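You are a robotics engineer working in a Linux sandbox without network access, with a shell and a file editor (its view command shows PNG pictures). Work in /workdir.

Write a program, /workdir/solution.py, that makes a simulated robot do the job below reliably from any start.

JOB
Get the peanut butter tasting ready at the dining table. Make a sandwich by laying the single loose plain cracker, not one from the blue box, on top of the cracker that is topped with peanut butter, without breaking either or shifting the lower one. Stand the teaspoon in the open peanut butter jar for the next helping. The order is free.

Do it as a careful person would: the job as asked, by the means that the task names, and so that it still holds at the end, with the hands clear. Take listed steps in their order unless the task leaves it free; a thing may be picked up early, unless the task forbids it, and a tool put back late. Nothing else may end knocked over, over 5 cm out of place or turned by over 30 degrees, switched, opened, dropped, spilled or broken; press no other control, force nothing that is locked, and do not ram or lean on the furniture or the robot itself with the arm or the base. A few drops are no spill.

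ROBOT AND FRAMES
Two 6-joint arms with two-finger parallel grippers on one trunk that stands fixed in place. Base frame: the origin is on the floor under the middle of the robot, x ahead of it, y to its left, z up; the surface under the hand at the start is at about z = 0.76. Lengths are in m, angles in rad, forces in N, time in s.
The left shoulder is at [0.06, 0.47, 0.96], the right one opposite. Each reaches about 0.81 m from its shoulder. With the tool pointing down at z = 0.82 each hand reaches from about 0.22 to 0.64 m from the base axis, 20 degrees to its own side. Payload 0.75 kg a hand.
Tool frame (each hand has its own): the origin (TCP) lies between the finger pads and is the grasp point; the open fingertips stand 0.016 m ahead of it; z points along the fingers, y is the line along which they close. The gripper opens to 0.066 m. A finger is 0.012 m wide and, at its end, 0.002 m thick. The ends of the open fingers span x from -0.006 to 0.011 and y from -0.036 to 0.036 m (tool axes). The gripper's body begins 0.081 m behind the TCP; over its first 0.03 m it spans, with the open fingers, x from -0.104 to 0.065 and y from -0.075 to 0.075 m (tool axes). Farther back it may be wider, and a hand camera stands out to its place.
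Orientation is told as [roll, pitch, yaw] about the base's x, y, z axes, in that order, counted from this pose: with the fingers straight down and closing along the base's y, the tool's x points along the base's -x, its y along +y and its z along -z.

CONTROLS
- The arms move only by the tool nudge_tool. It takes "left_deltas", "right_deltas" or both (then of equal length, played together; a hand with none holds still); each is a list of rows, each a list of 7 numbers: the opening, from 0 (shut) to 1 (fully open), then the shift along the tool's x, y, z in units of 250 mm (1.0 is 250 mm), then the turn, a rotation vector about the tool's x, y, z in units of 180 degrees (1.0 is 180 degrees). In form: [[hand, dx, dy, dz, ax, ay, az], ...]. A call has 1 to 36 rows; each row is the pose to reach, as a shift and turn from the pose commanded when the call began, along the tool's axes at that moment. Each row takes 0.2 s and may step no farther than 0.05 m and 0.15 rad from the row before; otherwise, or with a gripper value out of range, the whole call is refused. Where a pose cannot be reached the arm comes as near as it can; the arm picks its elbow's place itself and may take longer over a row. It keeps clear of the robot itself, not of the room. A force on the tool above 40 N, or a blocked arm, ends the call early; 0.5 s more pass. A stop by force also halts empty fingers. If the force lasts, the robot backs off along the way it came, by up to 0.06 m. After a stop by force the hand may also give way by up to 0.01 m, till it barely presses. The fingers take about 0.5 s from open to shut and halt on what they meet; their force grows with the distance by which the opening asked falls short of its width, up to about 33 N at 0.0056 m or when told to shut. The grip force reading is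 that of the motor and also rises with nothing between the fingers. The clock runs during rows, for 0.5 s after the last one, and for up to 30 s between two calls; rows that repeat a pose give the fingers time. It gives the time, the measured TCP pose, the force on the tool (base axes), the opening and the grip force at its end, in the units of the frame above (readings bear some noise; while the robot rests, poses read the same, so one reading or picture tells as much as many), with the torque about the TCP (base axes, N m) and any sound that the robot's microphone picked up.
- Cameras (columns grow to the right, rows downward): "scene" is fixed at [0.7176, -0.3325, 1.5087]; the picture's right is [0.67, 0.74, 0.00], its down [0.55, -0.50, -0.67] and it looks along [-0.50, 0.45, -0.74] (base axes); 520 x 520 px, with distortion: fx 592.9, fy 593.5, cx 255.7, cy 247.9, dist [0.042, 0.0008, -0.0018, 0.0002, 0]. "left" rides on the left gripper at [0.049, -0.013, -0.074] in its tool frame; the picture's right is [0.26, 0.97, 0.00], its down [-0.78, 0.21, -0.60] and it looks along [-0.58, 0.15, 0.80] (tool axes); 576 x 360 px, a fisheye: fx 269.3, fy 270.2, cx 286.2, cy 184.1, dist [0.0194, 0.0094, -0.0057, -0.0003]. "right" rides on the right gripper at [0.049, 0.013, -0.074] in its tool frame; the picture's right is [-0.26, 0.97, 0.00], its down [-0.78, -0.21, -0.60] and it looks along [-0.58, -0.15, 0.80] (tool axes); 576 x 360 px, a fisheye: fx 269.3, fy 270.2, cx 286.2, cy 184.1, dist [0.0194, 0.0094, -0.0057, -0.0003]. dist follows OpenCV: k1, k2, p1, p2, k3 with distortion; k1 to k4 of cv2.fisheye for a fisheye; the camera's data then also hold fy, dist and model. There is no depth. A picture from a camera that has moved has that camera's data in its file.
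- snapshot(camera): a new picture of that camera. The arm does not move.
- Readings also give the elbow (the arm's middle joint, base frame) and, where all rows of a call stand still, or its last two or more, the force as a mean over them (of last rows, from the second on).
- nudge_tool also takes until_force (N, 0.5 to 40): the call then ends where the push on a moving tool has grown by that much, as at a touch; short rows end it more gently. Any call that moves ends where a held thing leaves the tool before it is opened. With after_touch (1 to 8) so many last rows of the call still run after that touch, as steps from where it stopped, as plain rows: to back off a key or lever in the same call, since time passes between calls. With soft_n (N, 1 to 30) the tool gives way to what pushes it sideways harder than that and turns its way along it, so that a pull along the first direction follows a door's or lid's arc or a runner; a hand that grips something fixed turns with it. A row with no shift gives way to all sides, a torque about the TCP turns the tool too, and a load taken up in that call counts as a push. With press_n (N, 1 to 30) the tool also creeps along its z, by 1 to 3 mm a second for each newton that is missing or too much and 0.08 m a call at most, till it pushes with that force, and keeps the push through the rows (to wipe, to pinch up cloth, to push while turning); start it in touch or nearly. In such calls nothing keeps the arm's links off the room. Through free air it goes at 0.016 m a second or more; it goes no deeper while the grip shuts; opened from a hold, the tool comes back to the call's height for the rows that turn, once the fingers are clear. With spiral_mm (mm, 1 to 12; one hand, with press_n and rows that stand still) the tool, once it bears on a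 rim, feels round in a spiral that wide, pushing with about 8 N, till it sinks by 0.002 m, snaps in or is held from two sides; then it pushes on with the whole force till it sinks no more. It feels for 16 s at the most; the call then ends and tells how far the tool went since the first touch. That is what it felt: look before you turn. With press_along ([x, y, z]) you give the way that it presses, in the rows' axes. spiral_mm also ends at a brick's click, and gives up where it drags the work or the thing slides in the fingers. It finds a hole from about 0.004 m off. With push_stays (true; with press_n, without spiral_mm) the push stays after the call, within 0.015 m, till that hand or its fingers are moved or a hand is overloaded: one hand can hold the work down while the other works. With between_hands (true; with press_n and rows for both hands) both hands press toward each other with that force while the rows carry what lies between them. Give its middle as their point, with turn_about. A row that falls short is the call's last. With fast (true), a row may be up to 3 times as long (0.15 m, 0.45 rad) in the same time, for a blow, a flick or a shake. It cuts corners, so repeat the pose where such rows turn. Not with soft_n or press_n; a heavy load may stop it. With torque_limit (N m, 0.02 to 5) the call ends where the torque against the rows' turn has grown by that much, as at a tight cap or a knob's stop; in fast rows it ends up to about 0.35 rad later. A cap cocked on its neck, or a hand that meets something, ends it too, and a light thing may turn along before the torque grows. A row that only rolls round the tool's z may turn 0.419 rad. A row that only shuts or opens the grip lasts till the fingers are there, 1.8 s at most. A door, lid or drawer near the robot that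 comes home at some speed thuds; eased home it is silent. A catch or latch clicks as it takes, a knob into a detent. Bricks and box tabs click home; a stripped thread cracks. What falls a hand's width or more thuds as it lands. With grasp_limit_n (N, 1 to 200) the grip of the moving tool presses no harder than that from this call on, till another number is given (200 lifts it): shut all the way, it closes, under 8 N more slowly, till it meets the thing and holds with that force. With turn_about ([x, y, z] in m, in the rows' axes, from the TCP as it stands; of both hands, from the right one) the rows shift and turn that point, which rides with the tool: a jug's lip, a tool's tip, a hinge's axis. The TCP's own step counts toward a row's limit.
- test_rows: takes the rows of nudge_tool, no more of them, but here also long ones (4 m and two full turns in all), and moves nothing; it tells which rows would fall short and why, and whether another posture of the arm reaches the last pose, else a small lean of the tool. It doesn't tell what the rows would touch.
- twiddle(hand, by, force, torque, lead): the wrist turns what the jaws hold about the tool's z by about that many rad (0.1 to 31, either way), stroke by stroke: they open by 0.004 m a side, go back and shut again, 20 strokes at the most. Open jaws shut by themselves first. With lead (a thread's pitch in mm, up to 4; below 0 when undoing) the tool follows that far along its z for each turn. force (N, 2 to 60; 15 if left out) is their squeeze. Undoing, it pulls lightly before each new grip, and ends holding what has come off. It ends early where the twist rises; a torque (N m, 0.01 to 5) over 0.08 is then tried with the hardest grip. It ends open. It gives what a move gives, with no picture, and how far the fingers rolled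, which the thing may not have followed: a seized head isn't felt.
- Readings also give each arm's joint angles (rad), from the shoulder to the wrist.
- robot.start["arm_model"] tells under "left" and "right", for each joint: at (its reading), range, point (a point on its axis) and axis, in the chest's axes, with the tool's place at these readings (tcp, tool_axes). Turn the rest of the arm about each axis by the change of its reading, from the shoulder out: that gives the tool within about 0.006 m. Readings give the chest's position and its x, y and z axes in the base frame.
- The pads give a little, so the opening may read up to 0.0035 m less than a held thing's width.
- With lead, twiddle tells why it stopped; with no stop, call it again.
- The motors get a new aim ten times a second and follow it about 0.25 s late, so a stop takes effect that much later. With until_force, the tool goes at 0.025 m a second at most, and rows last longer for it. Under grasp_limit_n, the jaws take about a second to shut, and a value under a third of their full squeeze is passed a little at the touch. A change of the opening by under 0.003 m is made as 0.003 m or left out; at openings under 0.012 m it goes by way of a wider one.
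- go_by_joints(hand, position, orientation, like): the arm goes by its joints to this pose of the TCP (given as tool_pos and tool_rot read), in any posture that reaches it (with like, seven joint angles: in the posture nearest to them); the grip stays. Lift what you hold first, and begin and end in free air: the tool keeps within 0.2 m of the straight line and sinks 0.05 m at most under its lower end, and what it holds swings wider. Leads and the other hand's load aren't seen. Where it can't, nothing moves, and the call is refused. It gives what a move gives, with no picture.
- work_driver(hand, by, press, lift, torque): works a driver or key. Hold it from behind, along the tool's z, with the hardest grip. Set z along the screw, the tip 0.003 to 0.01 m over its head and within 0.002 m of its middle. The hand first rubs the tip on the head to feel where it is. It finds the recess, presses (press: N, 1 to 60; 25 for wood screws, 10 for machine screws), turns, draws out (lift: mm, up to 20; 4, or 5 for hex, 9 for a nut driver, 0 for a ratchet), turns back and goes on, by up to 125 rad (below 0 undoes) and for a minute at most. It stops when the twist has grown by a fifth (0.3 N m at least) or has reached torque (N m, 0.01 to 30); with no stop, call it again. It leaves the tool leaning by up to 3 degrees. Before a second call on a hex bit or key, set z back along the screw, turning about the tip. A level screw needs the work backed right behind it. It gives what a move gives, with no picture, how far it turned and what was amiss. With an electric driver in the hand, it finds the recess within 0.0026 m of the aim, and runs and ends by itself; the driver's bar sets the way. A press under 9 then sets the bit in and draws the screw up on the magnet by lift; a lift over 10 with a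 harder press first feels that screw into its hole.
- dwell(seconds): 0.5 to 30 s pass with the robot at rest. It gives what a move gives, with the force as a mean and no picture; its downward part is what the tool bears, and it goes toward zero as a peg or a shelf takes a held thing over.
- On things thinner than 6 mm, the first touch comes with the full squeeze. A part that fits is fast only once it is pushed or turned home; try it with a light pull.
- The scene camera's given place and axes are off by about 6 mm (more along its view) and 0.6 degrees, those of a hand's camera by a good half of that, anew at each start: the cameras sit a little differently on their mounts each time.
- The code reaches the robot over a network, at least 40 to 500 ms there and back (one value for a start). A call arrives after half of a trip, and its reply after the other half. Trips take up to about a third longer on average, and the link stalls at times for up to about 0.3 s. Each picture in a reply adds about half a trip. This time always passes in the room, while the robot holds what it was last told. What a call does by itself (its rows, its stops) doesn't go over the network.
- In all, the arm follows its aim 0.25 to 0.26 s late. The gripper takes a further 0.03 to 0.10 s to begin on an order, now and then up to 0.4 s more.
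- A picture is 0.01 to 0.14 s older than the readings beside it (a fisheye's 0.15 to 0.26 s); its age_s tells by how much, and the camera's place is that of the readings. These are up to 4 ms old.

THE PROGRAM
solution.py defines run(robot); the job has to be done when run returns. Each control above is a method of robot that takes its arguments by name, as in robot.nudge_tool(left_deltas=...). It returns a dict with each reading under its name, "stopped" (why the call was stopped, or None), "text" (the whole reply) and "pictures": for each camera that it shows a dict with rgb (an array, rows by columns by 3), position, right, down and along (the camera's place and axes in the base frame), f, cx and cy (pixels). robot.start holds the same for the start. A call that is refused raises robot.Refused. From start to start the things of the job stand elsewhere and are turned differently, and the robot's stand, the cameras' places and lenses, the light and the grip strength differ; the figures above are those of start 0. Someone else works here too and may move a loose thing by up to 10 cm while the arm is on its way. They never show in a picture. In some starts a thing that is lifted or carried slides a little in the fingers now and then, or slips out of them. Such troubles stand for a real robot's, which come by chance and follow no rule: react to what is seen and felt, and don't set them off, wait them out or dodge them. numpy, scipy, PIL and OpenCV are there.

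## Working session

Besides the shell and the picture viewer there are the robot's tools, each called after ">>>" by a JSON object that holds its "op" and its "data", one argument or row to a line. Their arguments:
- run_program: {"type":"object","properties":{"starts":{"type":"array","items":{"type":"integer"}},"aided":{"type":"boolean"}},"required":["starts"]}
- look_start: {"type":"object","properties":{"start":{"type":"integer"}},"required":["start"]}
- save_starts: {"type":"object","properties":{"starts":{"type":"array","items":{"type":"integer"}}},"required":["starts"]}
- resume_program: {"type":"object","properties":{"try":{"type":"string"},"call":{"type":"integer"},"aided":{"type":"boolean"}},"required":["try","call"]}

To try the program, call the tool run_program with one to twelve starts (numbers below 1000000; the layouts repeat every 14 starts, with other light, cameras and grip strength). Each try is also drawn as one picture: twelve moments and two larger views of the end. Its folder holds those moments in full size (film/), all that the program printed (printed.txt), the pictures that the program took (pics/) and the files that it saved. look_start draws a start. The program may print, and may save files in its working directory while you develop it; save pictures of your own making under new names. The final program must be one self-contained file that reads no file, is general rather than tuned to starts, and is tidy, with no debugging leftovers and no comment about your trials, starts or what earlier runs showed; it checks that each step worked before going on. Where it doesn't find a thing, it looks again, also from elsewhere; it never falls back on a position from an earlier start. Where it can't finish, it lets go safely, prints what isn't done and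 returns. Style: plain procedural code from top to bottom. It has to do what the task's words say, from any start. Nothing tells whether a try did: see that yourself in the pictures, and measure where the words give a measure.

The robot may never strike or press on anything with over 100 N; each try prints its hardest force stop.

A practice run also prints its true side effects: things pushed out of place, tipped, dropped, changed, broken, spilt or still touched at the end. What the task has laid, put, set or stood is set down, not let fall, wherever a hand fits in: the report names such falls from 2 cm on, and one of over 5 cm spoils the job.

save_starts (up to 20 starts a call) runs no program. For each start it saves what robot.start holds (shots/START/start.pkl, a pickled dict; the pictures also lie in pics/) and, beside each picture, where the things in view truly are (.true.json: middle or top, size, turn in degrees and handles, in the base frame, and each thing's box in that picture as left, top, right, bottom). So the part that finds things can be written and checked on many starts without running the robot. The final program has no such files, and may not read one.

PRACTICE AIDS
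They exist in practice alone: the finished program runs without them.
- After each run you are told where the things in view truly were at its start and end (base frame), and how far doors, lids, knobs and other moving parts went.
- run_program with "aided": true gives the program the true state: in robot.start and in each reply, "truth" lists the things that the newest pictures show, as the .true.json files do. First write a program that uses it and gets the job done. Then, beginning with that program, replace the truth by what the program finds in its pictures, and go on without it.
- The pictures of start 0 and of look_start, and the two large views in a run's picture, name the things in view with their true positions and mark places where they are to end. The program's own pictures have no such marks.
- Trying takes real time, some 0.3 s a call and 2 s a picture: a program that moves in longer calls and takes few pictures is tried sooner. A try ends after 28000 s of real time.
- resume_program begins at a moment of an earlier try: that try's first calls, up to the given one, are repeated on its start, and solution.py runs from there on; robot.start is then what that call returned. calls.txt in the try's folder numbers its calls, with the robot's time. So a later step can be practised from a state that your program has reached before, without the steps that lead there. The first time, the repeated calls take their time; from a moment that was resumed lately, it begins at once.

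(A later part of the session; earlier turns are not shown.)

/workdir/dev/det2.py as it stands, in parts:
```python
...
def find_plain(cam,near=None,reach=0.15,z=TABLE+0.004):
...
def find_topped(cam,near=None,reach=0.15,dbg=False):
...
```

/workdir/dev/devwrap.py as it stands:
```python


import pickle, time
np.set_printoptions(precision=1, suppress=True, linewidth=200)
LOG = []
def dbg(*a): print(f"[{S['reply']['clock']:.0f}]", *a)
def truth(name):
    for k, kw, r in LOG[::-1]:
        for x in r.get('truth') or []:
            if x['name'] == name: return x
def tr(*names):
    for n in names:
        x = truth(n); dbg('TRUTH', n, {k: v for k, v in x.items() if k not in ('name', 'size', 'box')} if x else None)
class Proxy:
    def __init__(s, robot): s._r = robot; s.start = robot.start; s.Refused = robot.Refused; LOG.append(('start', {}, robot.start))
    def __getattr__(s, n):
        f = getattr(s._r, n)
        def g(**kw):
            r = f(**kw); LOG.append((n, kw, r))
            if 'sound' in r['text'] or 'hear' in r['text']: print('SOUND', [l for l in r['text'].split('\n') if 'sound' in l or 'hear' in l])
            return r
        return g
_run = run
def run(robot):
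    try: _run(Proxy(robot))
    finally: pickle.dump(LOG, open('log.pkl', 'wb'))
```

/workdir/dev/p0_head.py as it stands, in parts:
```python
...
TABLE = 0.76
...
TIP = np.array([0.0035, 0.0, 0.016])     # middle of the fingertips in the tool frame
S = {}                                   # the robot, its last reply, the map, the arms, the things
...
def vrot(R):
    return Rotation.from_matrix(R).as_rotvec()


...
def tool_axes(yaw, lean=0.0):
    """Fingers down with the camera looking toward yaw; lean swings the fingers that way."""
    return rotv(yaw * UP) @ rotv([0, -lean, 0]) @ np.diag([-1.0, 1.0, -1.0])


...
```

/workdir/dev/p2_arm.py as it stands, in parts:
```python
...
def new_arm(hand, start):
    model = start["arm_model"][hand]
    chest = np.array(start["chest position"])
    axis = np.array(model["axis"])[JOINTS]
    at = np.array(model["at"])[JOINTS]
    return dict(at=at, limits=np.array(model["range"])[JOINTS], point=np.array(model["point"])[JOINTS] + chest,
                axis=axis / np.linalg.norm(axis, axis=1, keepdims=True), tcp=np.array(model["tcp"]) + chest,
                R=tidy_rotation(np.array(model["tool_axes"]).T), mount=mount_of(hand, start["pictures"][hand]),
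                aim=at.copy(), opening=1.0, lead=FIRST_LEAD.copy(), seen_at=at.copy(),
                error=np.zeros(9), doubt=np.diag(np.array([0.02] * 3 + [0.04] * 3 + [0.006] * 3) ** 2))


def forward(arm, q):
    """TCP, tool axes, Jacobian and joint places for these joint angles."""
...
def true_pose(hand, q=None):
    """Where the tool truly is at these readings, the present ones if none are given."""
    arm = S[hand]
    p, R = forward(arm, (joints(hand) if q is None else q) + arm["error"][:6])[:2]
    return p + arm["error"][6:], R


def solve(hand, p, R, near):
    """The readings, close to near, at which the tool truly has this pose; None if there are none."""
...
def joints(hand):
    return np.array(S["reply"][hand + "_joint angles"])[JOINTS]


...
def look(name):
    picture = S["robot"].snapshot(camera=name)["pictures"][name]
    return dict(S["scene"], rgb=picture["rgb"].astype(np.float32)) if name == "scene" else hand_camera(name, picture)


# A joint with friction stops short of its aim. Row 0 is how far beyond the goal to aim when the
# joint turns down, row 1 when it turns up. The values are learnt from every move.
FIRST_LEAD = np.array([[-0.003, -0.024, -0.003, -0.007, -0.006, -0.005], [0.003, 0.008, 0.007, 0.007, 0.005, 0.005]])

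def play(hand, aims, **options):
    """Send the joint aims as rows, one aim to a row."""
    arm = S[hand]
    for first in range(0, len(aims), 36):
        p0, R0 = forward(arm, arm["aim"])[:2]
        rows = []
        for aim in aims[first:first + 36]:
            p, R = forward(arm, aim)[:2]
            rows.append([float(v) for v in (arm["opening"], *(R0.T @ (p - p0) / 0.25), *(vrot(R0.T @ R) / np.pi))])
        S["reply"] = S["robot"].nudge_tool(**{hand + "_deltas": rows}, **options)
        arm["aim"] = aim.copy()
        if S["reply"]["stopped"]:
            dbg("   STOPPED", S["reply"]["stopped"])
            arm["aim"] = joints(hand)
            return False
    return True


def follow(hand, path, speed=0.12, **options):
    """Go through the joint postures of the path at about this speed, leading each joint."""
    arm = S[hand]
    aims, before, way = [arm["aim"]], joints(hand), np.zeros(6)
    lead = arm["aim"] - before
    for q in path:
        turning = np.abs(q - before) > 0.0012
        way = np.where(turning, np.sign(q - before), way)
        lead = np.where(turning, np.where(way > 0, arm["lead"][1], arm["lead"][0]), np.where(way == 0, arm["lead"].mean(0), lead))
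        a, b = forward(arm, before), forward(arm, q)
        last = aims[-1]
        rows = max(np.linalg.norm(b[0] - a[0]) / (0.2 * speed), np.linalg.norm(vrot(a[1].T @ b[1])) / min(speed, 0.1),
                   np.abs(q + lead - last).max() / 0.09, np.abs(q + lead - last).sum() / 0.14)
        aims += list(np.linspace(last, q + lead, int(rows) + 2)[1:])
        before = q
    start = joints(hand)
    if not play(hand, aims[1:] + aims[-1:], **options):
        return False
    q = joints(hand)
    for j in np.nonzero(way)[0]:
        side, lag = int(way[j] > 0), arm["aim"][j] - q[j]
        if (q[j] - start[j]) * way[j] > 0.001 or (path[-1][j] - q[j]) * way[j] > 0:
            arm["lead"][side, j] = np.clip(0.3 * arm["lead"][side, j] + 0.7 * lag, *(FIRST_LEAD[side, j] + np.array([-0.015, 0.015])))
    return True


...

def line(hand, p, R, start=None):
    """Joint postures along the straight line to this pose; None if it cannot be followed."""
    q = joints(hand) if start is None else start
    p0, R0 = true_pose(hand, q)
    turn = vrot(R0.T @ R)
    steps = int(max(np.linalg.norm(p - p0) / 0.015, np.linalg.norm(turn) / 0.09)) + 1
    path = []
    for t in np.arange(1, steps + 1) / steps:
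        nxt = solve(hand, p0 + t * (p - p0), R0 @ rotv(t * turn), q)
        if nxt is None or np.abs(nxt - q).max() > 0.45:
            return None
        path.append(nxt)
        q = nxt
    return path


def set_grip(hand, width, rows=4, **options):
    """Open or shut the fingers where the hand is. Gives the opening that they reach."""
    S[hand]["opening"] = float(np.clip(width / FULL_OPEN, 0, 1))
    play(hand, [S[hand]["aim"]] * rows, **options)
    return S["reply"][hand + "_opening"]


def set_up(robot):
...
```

View /workdir/start0/pics/000_scene.png

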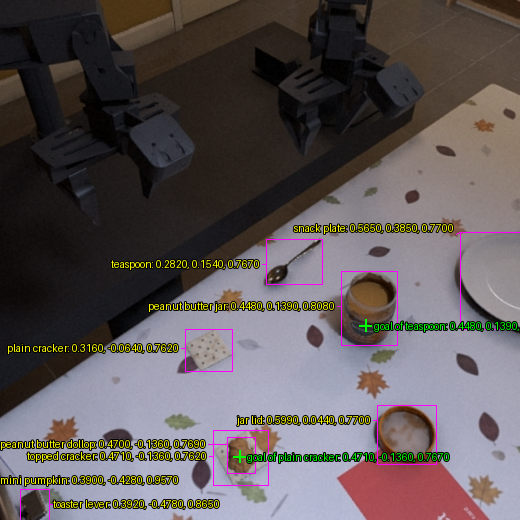

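```bash
cd /workdir; cat runs/007_start0/printed.txt | cut -c1-220 | head -120; cat dev/a12.py dev/mont.py; cat shots/0/pics/000_scene.true.json | python3 -c "import json,sys; [print(x) for x in json.load(sys.stdin)]" | cut -c1-330
```

```text
[0]    seen left 35 [-2.4  1.6  1.1] [-0.9  2.4 -0.8] err [ -5.2   1.1   2.7  42.6  11.2 -20.4   1.4   1.8   0. ]
[0]    seen right 26 [ 0.4  0.5 -6.7] [-2.6 -1.7  1.9] err [ 12.5   9.7   2.9 -49.3  11.4 -23.7  -0.1   2.6   0.2]
[8]    settle [-1.7  2.7  2. ] [-0.5 -0.8  0.1] [9.0, -6.1, 5.3]
[13]    settle [ 0.2  0.2 -0.6] [ 0.   0.3 -0.1] [-8.4, -12.4, 2.8]
[14]    seen right 30 [0.2 0.2 1.3] [ 0.  -0.1 -0.3] err [ 13.1   5.8   7.8 -50.9   8.6 -17.4   0.5   3.1   1. ]
[14] [ 840.8  313.   -65.  1396.3]
[16]    settle [1.9 1.4 2.8] [ 0.6 -0.4 -0.1] [1.9, 1.7, 4.9]
[17]    settle [ 0.2  0.4 -0.1] [ 0.1 -0.1 -0. ] [-1.8, -4.3, 2.8]
[18]    seen right 15 [ 0.4 -0.   0. ] [-0.1  0.  -0.1] err [ 12.8   3.9  10.1 -51.7  10.  -15.6   0.9   3.7   0.8]
[18] [ 572.1  364.   -52.  1396.3]
[21]    settle [-0.8  0.1  0.2] [-0.2  0.1  0.2] [-11.6, -14.1, 1.9]
[22]    seen right 13 [-0.2  0.2 -0.1] [-0.1 -0.  -0. ] err [ 14.4   3.7  10.4 -52.6  10.5 -13.1   1.4   3.6   0.6]
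[22] [ 739.4  368.   -34.  1396.3]
[24]    settle [-3.2  1.2 -1.2] [-0.1  0.3  0. ] [-11.0, -16.7, 2.3]
[25]    settle [-0.8 -0.5 -1.2] [-0.3  0.1  0.1] [-1.7, 0.8, -4.3]
[26]    settle [-0.3 -0.1 -0.7] [-0.1  0.1  0. ] [-0.9, 0.1, -4.6]
[27]    seen right 17 [-0.7  0.3 -1.2] [-0. -0. -0.] err [ 17.6   8.6   7.7 -52.9   8.1  -9.6   1.7   2.5   1.3]
[27] [ 829.5  368.   -34.  1396.3]
[29]    settle [-0.6  0.2 -0.7] [-0.4  0.2  0.1] [-5.6, -6.7, 4.9]
[30]    seen right 12 [-0.1 -0.4  0.2] [-0.  -0.   0.1] err [ 17.    8.9   7.7 -53.2   8.1 -10.9   1.4   2.3   1.7]
[30] [ 812.1  368.   -34.  1396.3] [369.7 -33.1 763.5]
[30] TRUTH plain cracker {'centre': [0.371, -0.034, 0.762], 'yaw': -12.0, 'tilt': 0, 'foot_top_z': [0.76, 0.764]}
[36] 0.0 6.2
[36]    seen right 18 [0.1 0.1 1.2] [ 0.1 -0.1 -0. ] err [ 17.3   8.9   5.2 -53.9   7.  -10.3   1.    1.7   2.3]
[36] TRUTH plain cracker {'centre': [0.371, -0.034, 0.762], 'yaw': -12.0, 'tilt': 0, 'foot_top_z': [0.76, 0.764]}
[38]    settle [-1.  -2.6 -5.1] [-0.7  0.4 -0.2] [12.5, 17.1, -6.9]
[39]    settle [ 1.4  1.3 -0.3] [ 0.5 -0.4  0. ] [9.1, 11.7, -4.7]
[40]    settle [ 0.9 -0.  -0.3] [ 0.1 -0.2  0.2] [-3.6, -4.2, -3.1]
[41]    seen right 22 [-0.1 -0.2 -0. ] [-0. -0.  0.] err [ 17.1   8.2   5.2 -54.4   7.5 -10.4   0.8   1.7   1.9]
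[41] TRUTH plain cracker {'centre': [0.371, -0.034, 0.762], 'yaw': -12.0, 'tilt': 0, 'foot_top_z': [0.76, 0.764]}
[41] 0.0 6.3 [368.6 -34.4 794.1]
[45]    settle [-1.7 -0.8 -1.3] [-0.1  0.4  0. ] [-14.3, -10.4, 0.2]
[46]    settle [0.6 1.2 0.1] [ 0.3 -0.1  0.1] [5.2, 5.3, -1.4]
[46]    seen right 16 [-0.7  0.8  0.3] [ 0.2 -0.1 -0.1] err [ 14.5   3.6  10.5 -53.4   3.1 -11.2  -0.4   3.6   1.3]
[46] TRUTH plain cracker {'centre': [0.371, -0.034, 0.762], 'yaw': -12.0, 'tilt': 0, 'foot_top_z': [0.76, 0.764]}
[46] TRUTH topped cracker {'centre': [0.471, -0.136, 0.762], 'yaw': 169.0, 'tilt': 0, 'foot_top_z': [0.76, 0.764]}
[49] 0.018 [ 466.1 -135.1  778.7] [2.3, 2.3, 4.9] 0.0
[49]    seen right 16 [-0.2  0.4  0.5] [ 0.1 -0.1  0.1] err [ 14.4   2.7  10.3 -53.5   1.6 -12.5  -0.8   3.9   1.3]
[49] TRUTH plain cracker {'centre': [0.371, -0.034, 0.762], 'yaw': -12.0, 'tilt': 0, 'foot_top_z': [0.76, 0.764]}
[49] TRUTH topped cracker {'centre': [0.471, -0.136, 0.762], 'yaw': 169.0, 'tilt': 0, 'foot_top_z': [0.76, 0.764]}
[49] 0.776
[51] 0.014 [ 467.7 -134.9  774.3] [-15.5, -12.1, 3.2] 0.0
[51]    seen right 18 [-0.4 -0.4 -0.7] [-0.1  0.1  0. ] err [ 13.9   4.2  10.7 -53.4   1.8 -13.7  -1.1   3.9   1.4]
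[51] TRUTH plain cracker {'centre': [0.371, -0.034, 0.762], 'yaw': -12.0, 'tilt': 0, 'foot_top_z': [0.76, 0.764]}
[51] TRUTH topped cracker {'centre': [0.471, -0.136, 0.762], 'yaw': 169.0, 'tilt': 0, 'foot_top_z': [0.76, 0.764]}
[51] 0.776
[52] 0.011 [ 467.5 -133.6  771.4] [10.8, 7.6, 0.0] 0.0
[52]    seen right 16 [ 0.6 -0.   0.6] [ 0.1 -0.1 -0.1] err [ 13.    3.6   9.6 -53.2   1.  -13.8  -1.2   3.9   1.4]
[52] TRUTH plain cracker {'centre': [0.371, -0.034, 0.762], 'yaw': -12.0, 'tilt': 0, 'foot_top_z': [0.76, 0.764]}
[52] TRUTH topped cracker {'centre': [0.471, -0.136, 0.762], 'yaw': 169.0, 'tilt': 0, 'foot_top_z': [0.76, 0.764]}
[52] 0.776
[54] 0.008 [ 468.  -135.6  768. ] [7.6, 6.8, 6.2] 0.0
[54]    seen right 17 [-0.4  0.  -0.4] [-0.   0.1  0.1] err [ 13.5   4.3   9.9 -53.1   1.1 -14.5  -1.2   3.9   1.3]
[54] TRUTH plain cracker {'centre': [0.371, -0.034, 0.762], 'yaw': -12.0, 'tilt': 0, 'foot_top_z': [0.76, 0.764]}
[54] TRUTH topped cracker {'centre': [0.471, -0.136, 0.762], 'yaw': 169.0, 'tilt': 0, 'foot_top_z': [0.76, 0.764]}
[54] 0.773
[56] 0.005 [ 468.5 -135.2  768.1] [-14.4, -12.6, 4.1] 0.0
[56]    seen right 15 [-0.   0.1  0.3] [ 0. -0.  0.] err [ 13.6   3.9   9.6 -52.9   1.  -14.6  -1.3   3.9   1.4]
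[56] TRUTH plain cracker {'centre': [0.371, -0.034, 0.762], 'yaw': -12.0, 'tilt': 0, 'foot_top_z': [0.76, 0.764]}
[56] TRUTH topped cracker {'centre': [0.471, -0.136, 0.762], 'yaw': 169.0, 'tilt': 0, 'foot_top_z': [0.76, 0.764]}
[56] 0.773
[58] 0.002 [ 468.1 -134.   766.8] [0.9, -1.1, 9.1] 0.0
[58]    seen right 15 [ 0.6 -0.5  0.1] [-0.   0.  -0.1] err [ 12.4   3.8   9.5 -52.9   1.2 -14.5  -1.2   3.8   1.4]
[58] TRUTH plain cracker {'centre': [0.371, -0.034, 0.762], 'yaw': -12.0, 'tilt': 0, 'foot_top_z': [0.76, 0.764]}
[58] TRUTH topped cracker {'centre': [0.471, -0.136, 0.762], 'yaw': 169.0, 'tilt': 0, 'foot_top_z': [0.76, 0.764]}
[58] 0.771
[64]    settle [ 1.5 -0.5 -2.2] [-0.1  0.3 -0.4] [0.3, -0.1, -7.1]
[64]    settle [ 0.8 -1.4  1. ] [-0.2 -0.1 -0.1] [18.9, 14.4, -2.3]
[66]    settle [-0.9  1.  -3.5] [ 0.2  0.2 -0.1] [1.3, 1.4, 5.1]
[67]    settle [ 0.8  0.7 -0. ] [ 0.1 -0.2 -0.2] [13.0, 10.2, -3.6]
[67]    seen right 17 [-0.7  0.6 -0.4] [-0.   0.2  0.2] err [ 14.1   6.5   9.9 -51.5   1.  -16.9  -1.    3.8   2.3]
[67] TRUTH plain cracker {'centre': [0.371, -0.034, 0.762], 'yaw': -12.0, 'tilt': 0, 'foot_top_z': [0.76, 0.764]}
[67] TRUTH topped cracker {'centre': [0.474, -0.107, 0.762], 'yaw': 157.0, 'tilt': 0, 'foot_top_z': [0.76, 0.764]}
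[67] TRUTH peanut butter dollop {'centre': [0.473, -0.107, 0.767], 'corners': [[0.485, -0.126, 0.768], [0.501, -0.099, 0.766], [0.46, -0.089, 0.77], [0.454, -0.112, 0.766]], 'top_z': 0.772}





                                                                                                                                                                                                                            
exec(open('p0_head.py').read()); exec(open('p1_map.py').read()); exec(open('p2_arm.py').read())
import pickle,sys
np.set_printoptions(precision=0, suppress=True, linewidth=200)
L=pickle.load(open(sys.argv[1]+'/log.pkl','rb')); h='right'
arm=new_arm(h,L[0][2]); S[h]=arm; aim=arm['at'].copy(); qp=aim
for k,(n,kw,r) in enumerate(L):
    if n!='nudge_tool' or h+'_deltas' not in kw: continue
    row=np.array(kw[h+'_deltas'][-1]); p,R=forward(arm,aim)[:2]
    aim=solve(h,p+R@row[1:4]*.25,R@rotv(row[4:]*np.pi),aim); q=np.array(r[h+'_joint angles'])[JOINTS]
    if int(sys.argv[2])<=k<=int(sys.argv[3]): print(k,r['clock'],len(kw[h+'_deltas']),'moved',(q-qp)*1000,'lag',(aim-q)*1000,r[h+'_tool_pos'][2],r[h+'_contact_force'][2])
    qp=q
import sys,glob
from PIL import Image, ImageDraw
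d=sys.argv[1]; fs=sorted(glob.glob(d+'/pics/*.png'))
sel=sys.argv[2:]
if sel: fs=[f for f in fs if any(f.split('/')[-1].startswith(x) for x in sel)]
n=len(fs); cols=3 if n<=9 else 4; W=Image.new('RGB',(576*cols,360*((n+cols-1)//cols)))
for k,f in enumerate(fs):
    im=Image.open(f).convert('RGB')
    if im.size[1]>360: im=im.crop((0,160,520,520))
    ImageDraw.Draw(im).text((3,3),f.split('/')[-1],fill=(255,0,0)); W.paste(im,((k%cols)*576,(k//cols)*360))
if cols==4: W=W.resize((W.size[0]*3//4,W.size[1]*3//4),Image.LANCZOS)
W.save('/workdir/pics/a.png')
time_s
things
```

```bash
cd /workdir/dev; cat > e4.py <<'EOF'
def run(robot):
    cams=set_up(robot)
    follow('left',line('left',np.array([0.25,0.35,1.08]),tool_axes(0)))
    h='right'; arm=S[h]; out=[]
    for p,yaw in (((0.36,-0.06,0.86),0.0),((0.47,-0.2,0.85),0.8)):
        follow(h,line(h,np.array(p),tool_axes(yaw)))
        base=arm['aim'].copy()
        seq=list(range(0,9))+list(range(8,-9,-1))+list(range(-8,9))+list(range(8,-1,-1))
        for k in seq:
            play(h,[base+0.005*k*np.array([1,1,-1,1,1,1])]*2)
            out.append((arm['aim'].copy(),joints(h),S['reply'][h+'_contact_force'],S['reply'][h+'_ft_torque']))
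    pickle.dump(out,open('sweep.pkl','wb'))
EOF
cat p0_head.py p1_map.py p2_arm.py det2.py e4.py devwrap.py > ../solution.py
```

```text
(no output)
```

>>> {"op": "run_program", "data": {
  "starts": [0],
  "aided": true
}}

```text
start 0: the program ran to its end; ended at 121 s after 107 calls; force stops 0; side effects: none; picture: runs/008_start0/film.png
truly, at the start (base frame, m): plain cracker middle [0.316, -0.064, 0.762], turned -11.0 degrees; topped cracker middle [0.471, -0.136, 0.762], turned 169.0 degrees; teaspoon middle [0.282, 0.154, 0.767], turned -85.0 degrees; peanut butter jar middle [0.448, 0.139, 0.808], turned 26.0 degrees; mini pumpkin middle [0.39, -0.428, 0.957], turned -160.0 degrees; peanut butter dollop middle [0.47, -0.136, 0.769]; browning dial middle [0.37, -0.357, 0.809], turned to 100.0 degrees (shut 0.0, open 250.0); frozen button middle [0.443, -0.374, 0.837], slid to -0.0 (shut 0.0, open 0.002); reheat button middle [0.443, -0.374, 0.813], slid to -0.0 (shut 0.0, open 0.002); jar lid middle [0.599, 0.044, 0.77], turned 180.0 degrees; cancel button middle [0.443, -0.374, 0.789], slid to -0.0 (shut 0.0, open 0.002); toaster lever middle [0.392, -0.478, 0.865], slid to -0.0 (shut 0.0, open 0.06); silk flower bunch middle [0.374, -0.555, 1.049], turned 180.0 degrees; snack plate middle [0.565, 0.385, 0.77], turned 180.0 degrees
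truly, at the end (base frame, m): plain cracker middle [0.316, -0.064, 0.762], turned -11.0 degrees; topped cracker middle [0.471, -0.136, 0.762], turned 169.0 degrees; teaspoon middle [0.282, 0.154, 0.767], turned -85.0 degrees; peanut butter jar middle [0.448, 0.139, 0.808], turned 26.0 degrees; peanut butter dollop middle [0.47, -0.136, 0.769]; frozen button middle [0.443, -0.374, 0.837], slid to -0.0 (shut 0.0, open 0.002); reheat button middle [0.443, -0.374, 0.813], slid to -0.0 (shut 0.0, open 0.002); cancel button middle [0.443, -0.374, 0.789], slid to -0.0 (shut 0.0, open 0.002); browning dial middle [0.37, -0.357, 0.809], turned to 100.0 degrees (shut 0.0, open 250.0); pepper shaker middle [0.603, -0.382, 0.826], turned 180.0 degrees; pepper shaker cap middle [0.603, -0.382, 0.864], turned 180.0 degrees; salt shaker middle [0.663, -0.382, 0.826], turned 180.0 degrees; salt shaker cap middle [0.663, -0.382, 0.864], turned 180.0 degrees; mini pumpkin middle [0.39, -0.428, 0.957], turned -160.0 degrees; cruet stand middle [0.634, -0.412, 0.828], turned 180.0 degrees; vinegar cruet middle [0.605, -0.442, 0.826], turned 180.0 degrees
truly, parts that move: browning dial turns from 0 (shut) to 250 (open) degrees: 100 at the start, 100 to 100 on the way, 100 at the end; frozen button slides from 0 (shut) to 2 (open) mm: -0 at the start, -0 to -0 on the way, -0 at the end; reheat button slides from 0 (shut) to 2 (open) mm: -0 at the start, -0 to -0 on the way, -0 at the end; cancel button slides from 0 (shut) to 2 (open) mm: -0 at the start, -0 to -0 on the way, -0 at the end; toaster lever slides from 0 (shut) to 60 (open) mm: -0 at the start, -0 to -0 on the way, -0 at the end
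[0]    seen left 35 [-2.4  1.6  1.1] [-0.9  2.4 -0.8] err [ -5.2   1.1   2.7  42.6  11.2 -20.4   1.4   1.8   0. ]
[0]    seen right 26 [ 0.4  0.5 -6.7] [-2.6 -1.7  1.9] err [ 12.5   9.7   2.9 -49.3  11.4 -23.7  -0.1   2.6   0.2]
```

```bash
cd /workdir; python3 -c "import matplotlib; print(matplotlib.__version__)"; python3 - <<'EOF'
import pickle,numpy as np
np.set_printoptions(precision=0,suppress=True,linewidth=200)
o=pickle.load(open('runs/008_start0/sweep.pkl','rb'))
for b in (0,52):
    a0=o[b][0]
    for a,q,f,t in o[b:b+52]:
        print((a-a0)*1000,(a-q)*1000,f)
    print()
EOF
```

```text
[0. 0. 0. 0. 0. 0.] [ -5.  13. -12.  -2.   6.  -2.] [-6.5, -7.2, 2.7]
[ 5.  5. -5.  5.  5.  5.] [  0.  11. -12.  -4.   7.   3.] [-9.6, -14.1, 0.1]
[ 10.  10. -10.  10.  10.  10.] [ 0.  8. -5.  1.  3.  1.] [-11.4, -15.0, -0.7]
[ 15.  15. -15.  15.  15.  15.] [ 3.  9. -5.  0.  3.  6.] [-9.3, -13.2, 0.1]
[ 20.  20. -20.  20.  20.  20.] [ 3.  7. -6.  0.  5.  9.] [-10.9, -15.8, -0.4]
[ 25.  25. -25.  25.  25.  25.] [ 4. 12. -9.  0.  8.  5.] [-7.8, -11.3, 0.9]
[ 30.  30. -30.  30.  30.  30.] [  2.  14. -13.  -2.   8.   5.] [-9.4, -15.9, -0.1]
[ 35.  35. -35.  35.  35.  35.] [  4.  14. -11.  -2.   6.   8.] [-9.8, -15.8, 0.2]
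[ 40.  40. -40.  40.  40.  40.] [  4.  13. -12.  -2.   7.  10.] [-11.3, -15.3, -0.2]
[ 40.  40. -40.  40.  40.  40.] [  4.  13. -10.  -2.   7.  10.] [-9.6, -14.1, 0.2]
[ 35.  35. -35.  35.  35.  35.] [-1.  7. -4. -7.  1.  5.] [-6.4, -7.0, 2.5]
[ 30.  30. -30.  30.  30.  30.] [-3.  2.  7. -2. -8. -0.] [-12.4, -14.7, -0.6]
[ 25.  25. -25.  25.  25.  25.] [-1. -3. 12. -5. -8.  2.] [0.7, 3.4, 2.4]
[ 20.  20. -20.  20.  20.  20.] [-4. -8. 11.  0. -9. -2.] [5.4, 9.2, 2.2]
[ 15.  15. -15.  15.  15.  15.] [ -2. -13.   6.  -3.  -4.  -3.] [8.1, 11.5, 0.6]
[ 10.  10. -10.  10.  10.  10.] [  0. -18.   9.  -8.  -9.  -1.] [6.3, 8.5, -1.1]
[ 5.  5. -5.  5.  5.  5.] [  2. -23.   4. -10.  -2.  -1.] [10.9, 14.1, -1.8]
[0. 0. 0. 0. 0. 0.] [ -3. -28.   7.  -4.  -5.  -1.] [10.6, 14.2, -2.5]
[-5. -5.  5. -5. -5. -5.] [ -3. -28.  -0.  -7.  -1.  -2.] [6.2, 10.9, -4.5]
[-10. -10.  10. -10. -10. -10.] [ -1. -31.   5.  -9.  -6.  -2.] [10.8, 14.2, -4.4]
[-15. -15.  15. -15. -15. -15.] [ -4. -30.   4.  -2.  -4.  -2.] [7.0, 9.3, -4.0]
[-20. -20.  20. -20. -20. -20.] [ -6. -33.   9.  -5.  -9.  -3.] [9.9, 13.4, -3.2]
[-25. -25.  25. -25. -25. -25.] [ -2. -33.   6.  -8.  -2.  -1.] [12.6, 17.5, -3.2]
[-30. -30.  30. -30. -30. -30.] [ -2. -32.   9.  -4.  -5.   1.] [13.1, 17.3, -3.4]
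[-35. -35.  35. -35. -35. -35.] [  0. -32.   5.  -8.  -5.   1.] [12.8, 18.0, -3.6]
[-40. -40.  40. -40. -40. -40.] [ -3. -34.   9.  -4.  -8.  -4.] [12.5, 16.9, -3.4]
[-40. -40.  40. -40. -40. -40.] [ -3. -32.   9.  -4.  -8.  -4.] [12.0, 15.2, -3.5]
[-35. -35.  35. -35. -35. -35.] [  2. -25.  -2.  -1.   0.   1.] [5.8, 8.1, -5.6]
[-30. -30.  30. -30. -30. -30.] [  2. -20.  -5.   1.   2.   4.] [7.2, 8.1, -4.1]
[-25. -25.  25. -25. -25. -25.] [  0. -15. -10.   1.   7.   6.] [10.2, 10.9, -2.5]
[-20. -20.  20. -20. -20. -20.] [  1. -10. -11.  -1.   3.   2.] [-3.6, -6.5, -5.1]
[-15. -15.  15. -15. -15. -15.] [  1.  -5. -15.  -2.   8.   4.] [-4.5, -7.1, -2.5]
[-10. -10.  10. -10. -10. -10.] [ 2.  2. -7.  0.  4.  7.] [-7.3, -12.2, -1.8]
[-5. -5.  5. -5. -5. -5.] [ 2.  5. -9.  0.  4.  3.] [-9.5, -13.0, -1.1]
[0. 0. 0. 0. 0. 0.] [  4.  10. -11.  -2.   7.   5.] [-9.8, -13.7, -1.1]
[ 5.  5. -5.  5.  5.  5.] [ 5. 13. -9. -3.  4. 10.] [-9.7, -13.4, 0.2]
[ 10.  10. -10.  10.  10.  10.] [ 3.  9. -5. -5.  3.  9.] [-11.0, -15.3, -0.1]
[ 15.  15. -15.  15.  15.  15.] [ 1.  9. -6.  0.  3. -3.] [-9.3, -14.2, -0.4]
[ 20.  20. -20.  20.  20.  20.] [ 5.  9. -6.  0.  5.  2.] [-10.4, -15.5, -0.5]
[ 25.  25. -25.  25.  25.  25.] [ 4. 12. -9.  0.  6.  5.] [-9.0, -13.4, 0.6]
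[ 30.  30. -30.  30.  30.  30.] [  4.  12. -11.  -2.   8.   8.] [-10.2, -16.1, 0.1]
[ 35.  35. -35.  35.  35.  35.] [  4.  14. -11.  -2.   8.  12.] [-10.4, -15.6, 0.0]
[ 40.  40. -40.  40.  40.  40.] [ 2. 13. -9. -2.  4. -1.] [-11.0, -15.5, -0.8]
[ 40.  40. -40.  40.  40.  40.] [ 2. 12. -7. -2.  2. -1.] [-9.1, -14.5, -0.3]
[ 35.  35. -35.  35.  35.  35.] [-1.  7. -2. -7. -3.  3.] [-7.2, -9.9, 1.3]
[ 30.  30. -30.  30.  30.  30.] [-3.  2.  5. -2. -8. -2.] [-7.9, -8.6, 0.1]
[ 25.  25. -25.  25.  25.  25.] [-3. -3.  8. -5. -9. -2.] [3.3, 6.9, 2.2]
[ 20.  20. -20.  20.  20.  20.] [ -2.  -8.  11. -10. -13.  -3.] [2.9, 4.9, -0.2]
[ 15.  15. -15.  15.  15.  15.] [ -6. -13.   8.  -3.  -7.  -8.] [7.4, 10.7, 0.7]
[ 10.  10. -10.  10.  10.  10.] [ -5. -18.  13.  -6. -12.  -8.] [6.7, 9.5, -1.2]
[ 5.  5. -5.  5.  5.  5.] [ -2. -23.  11.  -8.  -9.   1.] [3.8, 6.5, -2.5]
[0. 0. 0. 0. 0. 0.] [ -5. -27.  12.  -1. -10.  -4.] [10.7, 14.4, -3.4]

[0. 0. 0. 0. 0. 0.] [ -0.   4.  -1. -14.  -4.   2.] [-9.7, -4.0, 0.9]
[ 5.  5. -5.  5.  5.  5.] [ 5.  7. -4. -9.  1.  7.] [-13.5, -7.8, 0.4]
[ 10.  10. -10.  10.  10.  10.] [ 3.  7. -4. -4.  5.  5.] [-13.5, -9.8, 0.6]
[ 15.  15. -15.  15.  15.  15.] [ 1.  5.  0. -8. -3.  8.] [-13.5, -8.9, 0.5]
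[ 20.  20. -20.  20.  20.  20.] [-1.  4.  2. -4. -3.  0.] [-11.1, -7.6, -0.3]
[ 25.  25. -25.  25.  25.  25.] [  2.   4.   0. -10.  -5.   5.] [-15.5, -9.8, -0.6]
[ 30.  30. -30.  30.  30.  30.] [ 2.  7. -3. -5. -0.  6.] [-11.6, -7.7, 0.9]
[ 35.  35. -35.  35.  35.  35.] [ 4.  5. -1. -9. -0.  2.] [-13.9, -10.5, 0.7]
[ 40.  40. -40.  40.  40.  40.] [ 3.  7. -6. -4.  3.  2.] [-12.9, -10.3, 1.2]
[ 40.  40. -40.  40.  40.  40.] [ 2.  7. -4. -4.  3.  2.] [-13.0, -10.6, -0.2]
[ 35.  35. -35.  35.  35.  35.] [ -2.   2.   1. -10.  -2.  -1.] [-4.4, -3.4, 2.3]
[ 30.  30. -30.  30.  30.  30.] [ -3.  -3.   6. -12.  -7.  -6.] [-0.3, 1.1, 2.2]
[ 25.  25. -25.  25.  25.  25.] [ -1.  -8.   0. -15.  -3.   6.] [8.3, 7.0, 1.3]
[ 20.  20. -20.  20.  20.  20.] [ -3. -13.   3. -10.  -6.   1.] [10.1, 6.1, 0.0]
[ 15.  15. -15.  15.  15.  15.] [ -4. -18.   7.  -8.  -6.   0.] [9.0, 7.2, -0.7]
[ 10.  10. -10.  10.  10.  10.] [ -0. -23.  10. -13. -11.   0.] [7.9, 5.1, -1.6]
[ 5.  5. -5.  5.  5.  5.] [ -0. -28.   6. -14.  -2.   5.] [12.8, 9.8, -2.3]
[0. 0. 0. 0. 0. 0.] [ -2. -31.   6. -16.  -2.   2.] [15.2, 11.6, -3.4]
[-5. -5.  5. -5. -5. -5.] [ -3. -35.   6.  -8.  -2.  -1.] [15.2, 12.1, -3.9]
[-10. -10.  10. -10. -10. -10.] [ -0. -38.   9. -12.  -5.   3.] [15.3, 10.6, -5.0]
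[-15. -15.  15. -15. -15. -15.] [ -3. -34.   9. -17.  -5.  -1.] [16.5, 10.8, -4.7]
[-20. -20.  20. -20. -20. -20.] [ -3. -30.   3. -13.  -1.   3.] [8.3, 4.9, -5.5]
[-25. -25.  25. -25. -25. -25.] [ -2. -34.   8. -14.  -8.   0.] [8.3, 5.7, -7.5]
[-30. -30.  30. -30. -30. -30.] [ -6. -32.   5. -11.  -4.   0.] [16.3, 10.7, -4.1]
[-35. -35.  35. -35. -35. -35.] [ -4. -33.   6. -16.  -7.   4.] [13.2, 8.8, -4.1]
[-40. -40.  40. -40. -40. -40.] [ -3. -29.   2. -12.  -2.   1.] [16.8, 11.3, -3.4]
[-40. -40.  40. -40. -40. -40.] [ -3. -29.   1. -12.  -2.   1.] [14.7, 9.3, -4.1]
[-35. -35.  35. -35. -35. -35.] [  2. -23.  -1. -10.  -0.   6.] [-3.8, -2.3, -6.4]
[-30. -30.  30. -30. -30. -30.] [  1. -18.   1.  -5.  -4.   7.] [-4.8, -3.7, -4.9]
[-25. -25.  25. -25. -25. -25.] [  3. -13.  -4.  -9.  -1.   5.] [-4.0, -4.0, -3.8]
[-20. -20.  20. -20. -20. -20.] [ 1. -8. -9. -4.  4.  3.] [-7.7, -5.6, -2.6]
[-15. -15.  15. -15. -15. -15.] [ 2. -3. -2. -6. -3.  8.] [-7.2, -5.5, -1.3]
[-10. -10.  10. -10. -10. -10.] [ 2.  2. -1. -6. -3.  1.] [-2.8, -2.4, 1.8]
[-5. -5.  5. -5. -5. -5.] [ 4.  7. -6. -7.  3.  4.] [-10.8, -8.3, 0.6]
[0. 0. 0. 0. 0. 0.] [  2.   5.   1. -10.  -5.   7.] [-14.0, -10.0, 0.8]
[ 5.  5. -5.  5.  5.  5.] [-0.  9. -4. -5. -0.  5.] [-10.5, -7.4, 1.6]
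[ 10.  10. -10.  10.  10.  10.] [ 1.  5. -1. -9. -2.  2.] [-13.4, -9.9, 0.3]
[ 15.  15. -15.  15.  15.  15.] [-1. 10. -6. -4.  3.  1.] [-10.4, -8.3, 1.8]
[ 20.  20. -20.  20.  20.  20.] [  3.   6.  -4. -10.   1.   6.] [-15.0, -10.2, 0.3]
[ 25.  25. -25.  25.  25.  25.] [ 1.  8. -3. -5. -1.  5.] [-10.8, -7.5, 1.5]
[ 30.  30. -30.  30.  30.  30.] [ 4.  6.  0. -7. -5.  4.] [-12.5, -8.1, 1.2]
[ 35.  35. -35.  35.  35.  35.] [ 4. 11. -5. -3. -0.  2.] [-5.5, -3.7, 2.3]
[ 40.  40. -40.  40.  40.  40.] [ 5. 10. -8. -7.  3.  7.] [-13.8, -10.2, 1.0]
[ 40.  40. -40.  40.  40.  40.] [ 5. 10. -8. -7.  3.  7.] [-11.7, -9.3, 1.0]
[ 35.  35. -35.  35.  35.  35.] [-0.  4. -1. -9. -0.  2.] [-1.7, -0.8, 3.1]
[ 30.  30. -30.  30.  30.  30.] [ -3.  -1.   4. -10.  -5.  -3.] [4.2, 3.3, 2.8]
[ 25.  25. -25.  25.  25.  25.] [ -1.  -6.  -2. -13.  -0.  -1.] [7.3, 7.3, 1.9]
[ 20.  20. -20.  20.  20.  20.] [ -3. -11.   2.  -8.  -5.   1.] [4.1, 3.4, -0.1]
[ 15.  15. -15.  15.  15.  15.] [  1. -16.   3. -13.  -4.   5.] [10.3, 7.3, -1.1]
[ 10.  10. -10.  10.  10.  10.] [ -2. -21.   8. -11.  -6.   0.] [11.1, 8.1, -1.1]
[ 5.  5. -5.  5.  5.  5.] [ -2. -25.  -3. -12.   3.  -2.] [15.7, 10.1, -2.9]
[0. 0. 0. 0. 0. 0.] [ -2. -30.   2. -14.  -2.   4.] [10.7, 6.6, -5.9]
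Traceback (most recent call last):
  File "<string>", line 1, in <module>
    import matplotlib; print(matplotlib.__version__)
    ^^^^^^^^^^^^^^^^^
ModuleNotFoundError: No module named 'matplotlib'
```

```bash
cd /workdir/dev; python3 - <<'EOF'
s=open('p2_arm.py').read()
a=s.index("# A joint with friction stops short"); b=s.index("def play(")
s=s[:a]+'''# A joint trails its aim by its friction and by its load. The friction's share is about the same
# everywhere; the load's share, the sag, is learnt from every move through free air.
FRICTION = np.array([0.0025, 0.0195, 0.006, 0.003, 0.0045, 0.003])
FIRST_SAG = np.array([0.0, -0.011, 0.0, 0.0, 0.0, 0.0])


'''+s[b:]
s=s.replace("lead=FIRST_LEAD.copy(),","sag=FIRST_SAG.copy(), way=np.zeros(6),")
a=s.index("def follow("); b=s.index("def line(")
s=s[:a]+'''def follow(hand, path, speed=0.12, free=True):
    """Go through the joint postures of the path at about this speed, leading each joint."""
    arm = S[hand]
    start = before = joints(hand)
    aims = [arm["aim"]]
    for q in path:
        way = np.where(np.abs(q - before) > 0.0015, np.sign(q - before), arm["way"])
        if np.any(way != arm["way"]) and (speed < 0.1 or before is start):
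            slack = before + arm["sag"] + 0.85 * way * FRICTION
            aims += list(np.linspace(aims[-1], slack, int(np.abs(slack - aims[-1]).sum() / 0.12) + 2)[1:])
        arm["way"] = way
        aim = q + arm["sag"] + way * FRICTION
        a, b = forward(arm, before), forward(arm, q)
        rows = max(np.linalg.norm(b[0] - a[0]) / (0.2 * speed), np.linalg.norm(vrot(a[1].T @ b[1])) / min(speed, 0.1),
                   np.abs(aim - aims[-1]).max() / 0.1, np.abs(aim - aims[-1]) @ [0.7, 0.7, 0.55, 0.2, 0.2, 0.01] / 0.048,
                   np.linalg.norm(vrot(forward(arm, aim)[1] @ forward(arm, aims[-1])[1].T)) / 0.13)
        aims += list(np.linspace(aims[-1], aim, int(rows) + 2)[1:])
        before = q
    if not play(hand, aims[1:] + aims[-1:]):
        return False
    q = joints(hand)
    if free:
        slid = ((q - start) * arm["way"] > 0.002) | ((path[-1] - q) * arm["way"] > 0)
        sag = arm["aim"] - q - arm["way"] * FRICTION
        arm["sag"] = arm["sag"] + 0.6 * slid * np.clip(sag - arm["sag"], -0.02, 0.02)
    return True


def settle(hand, p, R, within=0.002, tries=3):
    """Small corrections till the tool truly has this pose. Gives what is left of the distance."""
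    for _ in range(tries + 1):
        now, axes = true_pose(hand)
        off, turn = np.linalg.norm(now - p), np.linalg.norm(vrot(axes.T @ R))
        dbg("   settle", (now - p) * 1000, np.degrees(vrot(axes @ R.T)), S["reply"][hand + "_contact_force"])
        q = solve(hand, p, R, joints(hand))
        if (off < within and turn < 8 * within) or q is None or _ == tries:
            break
        follow(hand, [q], speed=0.05)
    return off


'''+s[b:]
open('p2_arm.py','w').write(s)
EOF
cat > e5.py <<'EOF'
def goto(h,p,R,speed=0.12,within=0.002):
    follow(h,line(h,p,R),speed); return settle(h,p,R,within,3)
def tipz(h):
    p,R=true_pose(h); return (p+R@TIP)*1000
def run(robot):
    cams=set_up(robot)
    pl=find_plain(cams[0]); tp=find_topped(cams[0])
    goto('left',np.array([0.25,0.35,1.08]),tool_axes(0),within=0.02)
    h='right'
    for z in (0.06,0.02,0.02,0.02):
        yaw=(pl[3]+np.pi/4)%(np.pi/2)-np.pi/4; R=tool_axes(yaw)
        goto(h,np.array([pl[1],pl[2],TABLE+z])-R@TIP,R)
        c=look(h); old=pl; pl=find_plain(c,pl[1:3],0.15); dbg(np.array(pl)*1000)
        if z<0.03 and np.hypot(old[1]-pl[1],old[2]-pl[2])<0.003: break
    for z in (0.008,0.002,-0.002,-0.005):
        follow(h,line(h,np.array([pl[1],pl[2],TABLE+z])-R@TIP,R),0.03,free=z>0.005); dbg(z,tipz(h),S['reply'][h+'_contact_force'])
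    c=look(h); dbg(np.array(find_plain(c,pl[1:3],0.06))*1000,tipz(h)); tr('plain cracker')
    dbg(set_grip(h,0,rows=2,grasp_limit_n=4),S['reply'][h+'_grip_force']); print(S['reply']['text']); look(h); tr('plain cracker')
    dbg(set_grip(h,0,rows=4),S['reply'][h+'_grip_force'])
    goto(h,np.array([pl[1],pl[2],TABLE+0.03])-R@TIP,R,speed=0.05); look(h); tr('plain cracker'); dbg(S['reply'][h+'_opening'],S['reply'][h+'_grip_force'],tipz(h))
    yaw=(tp[3]+np.pi/4)%(np.pi/2)-np.pi/4; R=tool_axes(yaw)
    goto(h,np.array([tp[1],tp[2],TABLE+0.03])-R@TIP,R); look(h); look('scene'); tr('plain cracker','topped cracker')
    for z in (0.02,0.016,0.013,0.010,0.007):
        p=np.array([tp[1],tp[2],TABLE+z])-R@TIP
        follow(h,line(h,p,R),0.02,free=z>0.018); dbg(z,tipz(h),S['reply'][h+'_contact_force'],S['reply'][h+'_opening']); look(h); tr('plain cracker','topped cracker','peanut butter dollop')
    set_grip(h,0.066); look(h); tr('plain cracker','topped cracker','peanut butter dollop')
    goto(h,np.array([tp[1],tp[2],TABLE+0.08])-R@TIP,R,speed=0.05); look(h); tr('plain cracker','topped cracker','peanut butter dollop'); print('\n'*5+' '*1500)
EOF
cat p0_head.py p1_map.py p2_arm.py det2.py e5.py devwrap.py > ../solution.py
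```

```text
(no output)
```

>>> {"op": "run_program", "data": {
  "starts": [0],
  "aided": true
}}

```text
start 0: the program ran to its end; ended at 66 s after 40 calls; force stops 0; side effects: none; picture: runs/009_start0/film.png
truly, at the start (base frame, m): plain cracker middle [0.316, -0.064, 0.762], turned -11.0 degrees; topped cracker middle [0.471, -0.136, 0.762], turned 169.0 degrees; teaspoon middle [0.282, 0.154, 0.767], turned -85.0 degrees; peanut butter jar middle [0.448, 0.139, 0.808], turned 26.0 degrees; mini pumpkin middle [0.39, -0.428, 0.957], turned -160.0 degrees; peanut butter dollop middle [0.47, -0.136, 0.769]; browning dial middle [0.37, -0.357, 0.809], turned to 100.0 degrees (shut 0.0, open 250.0); frozen button middle [0.443, -0.374, 0.837], slid to -0.0 (shut 0.0, open 0.002); reheat button middle [0.443, -0.374, 0.813], slid to -0.0 (shut 0.0, open 0.002); jar lid middle [0.599, 0.044, 0.77], turned 180.0 degrees; cancel button middle [0.443, -0.374, 0.789], slid to -0.0 (shut 0.0, open 0.002); toaster lever middle [0.392, -0.478, 0.865], slid to -0.0 (shut 0.0, open 0.06); silk flower bunch middle [0.374, -0.555, 1.049], turned 180.0 degrees; snack plate middle [0.565, 0.385, 0.77], turned 180.0 degrees
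truly, at the end (base frame, m): plain cracker middle [0.316, -0.064, 0.762], turned -11.0 degrees; topped cracker middle [0.465, -0.167, 0.762], turned 161.0 degrees; teaspoon middle [0.282, 0.154, 0.767], turned -85.0 degrees; peanut butter jar middle [0.448, 0.139, 0.808], turned 26.0 degrees; peanut butter dollop middle [0.464, -0.167, 0.768]; jar lid middle [0.599, 0.044, 0.77], turned 180.0 degrees; frozen button middle [0.443, -0.374, 0.837], slid to -0.0 (shut 0.0, open 0.002); reheat button middle [0.443, -0.374, 0.813], slid to -0.0 (shut 0.0, open 0.002); tasting card middle [0.67, -0.018, 0.76], its own corners [[0.766, 0.028, 0.76], [0.597, 0.06, 0.76], [0.574, -0.064, 0.76], [0.743, -0.096, 0.76]], 100% lying open; browning dial middle [0.37, -0.357, 0.809], turned to 100.0 degrees (shut 0.0, open 250.0); cancel button middle [0.443, -0.374, 0.789], slid to -0.0 (shut 0.0, open 0.002); pepper shaker cap middle [0.603, -0.382, 0.864], turned 180.0 degrees; pepper shaker middle [0.603, -0.382, 0.826], turned 180.0 degrees; salt shaker cap middle [0.663, -0.382, 0.864], turned 180.0 degrees; salt shaker middle [0.663, -0.382, 0.826], turned 180.0 degrees; mini pumpkin middle [0.39, -0.428, 0.957], turned -160.0 degrees
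truly, parts that move: browning dial turns from 0 (shut) to 250 (open) degrees: 100 at the start, 100 to 100 on the way, 100 at the end; frozen button slides from 0 (shut) to 2 (open) mm: -0 at the start, -0 to -0 on the way, -0 at the end; reheat button slides from 0 (shut) to 2 (open) mm: -0 at the start, -0 to -0 on the way, -0 at the end; cancel button slides from 0 (shut) to 2 (open) mm: -0 at the start, -0 to -0 on the way, -0 at the end; toaster lever slides from 0 (shut) to 60 (open) mm: -0 at the start, -0 to -0 on the way, -0 at the end
 0.764]}
[58] TRUTH peanut butter dollop {'centre': [0.466, -0.166, 0.767], 'corners': [[0.468, -0.187, 0.764], [0.487, -0.16, 0.768], [0.455, -0.149, 0.769], [0.447, -0.16, 0.766]], 'top_z': 0.772}
[62]    settle [-0.7  0.2 -2.3] [-0.6  0.1 -0.3] [1.0, -0.3, -8.6]
[63]    settle [-0.9  1.4 -1.2] [0.3 0.2 0.2] [19.4, 14.8, -2.6]
[64]    settle [-1.1 -2.5 -0.9] [-0.5  0.4  0.1] [10.9, 9.1, -4.6]
[66]    settle [1.4 0.2 0.4] [ 0.3 -0.3 -0.2] [1.3, 1.6, -6.9]
[66]    seen right 16 [-0.6  0.5 -0.1] [0.  0.2 0.1] err [  6.8   2.2  12.7 -50.2   3.9 -23.2  -2.7   6.9   0.5]
[66] TRUTH plain cracker {'centre': [0.316, -0.064, 0.762], 'yaw': -11.0, 'tilt': 0, 'foot_top_z': [0.76, 0.764]}
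[66] TRUTH topped cracker {'centre': [0.465, -0.167, 0.762], 'yaw': 161.0, 'tilt': 0, 'foot_top_z': [0.76, 0.764]}
[66] TRUTH peanut butter dollop {'centre': [0.464, -0.167, 0.768], 'corners': [[0.466, -0.188, 0.765], [0.486, -0.161, 0.768], [0.454, -0.15, 0.769], [0.446, -0.161, 0.767]], 'top_z': 0.773}
```

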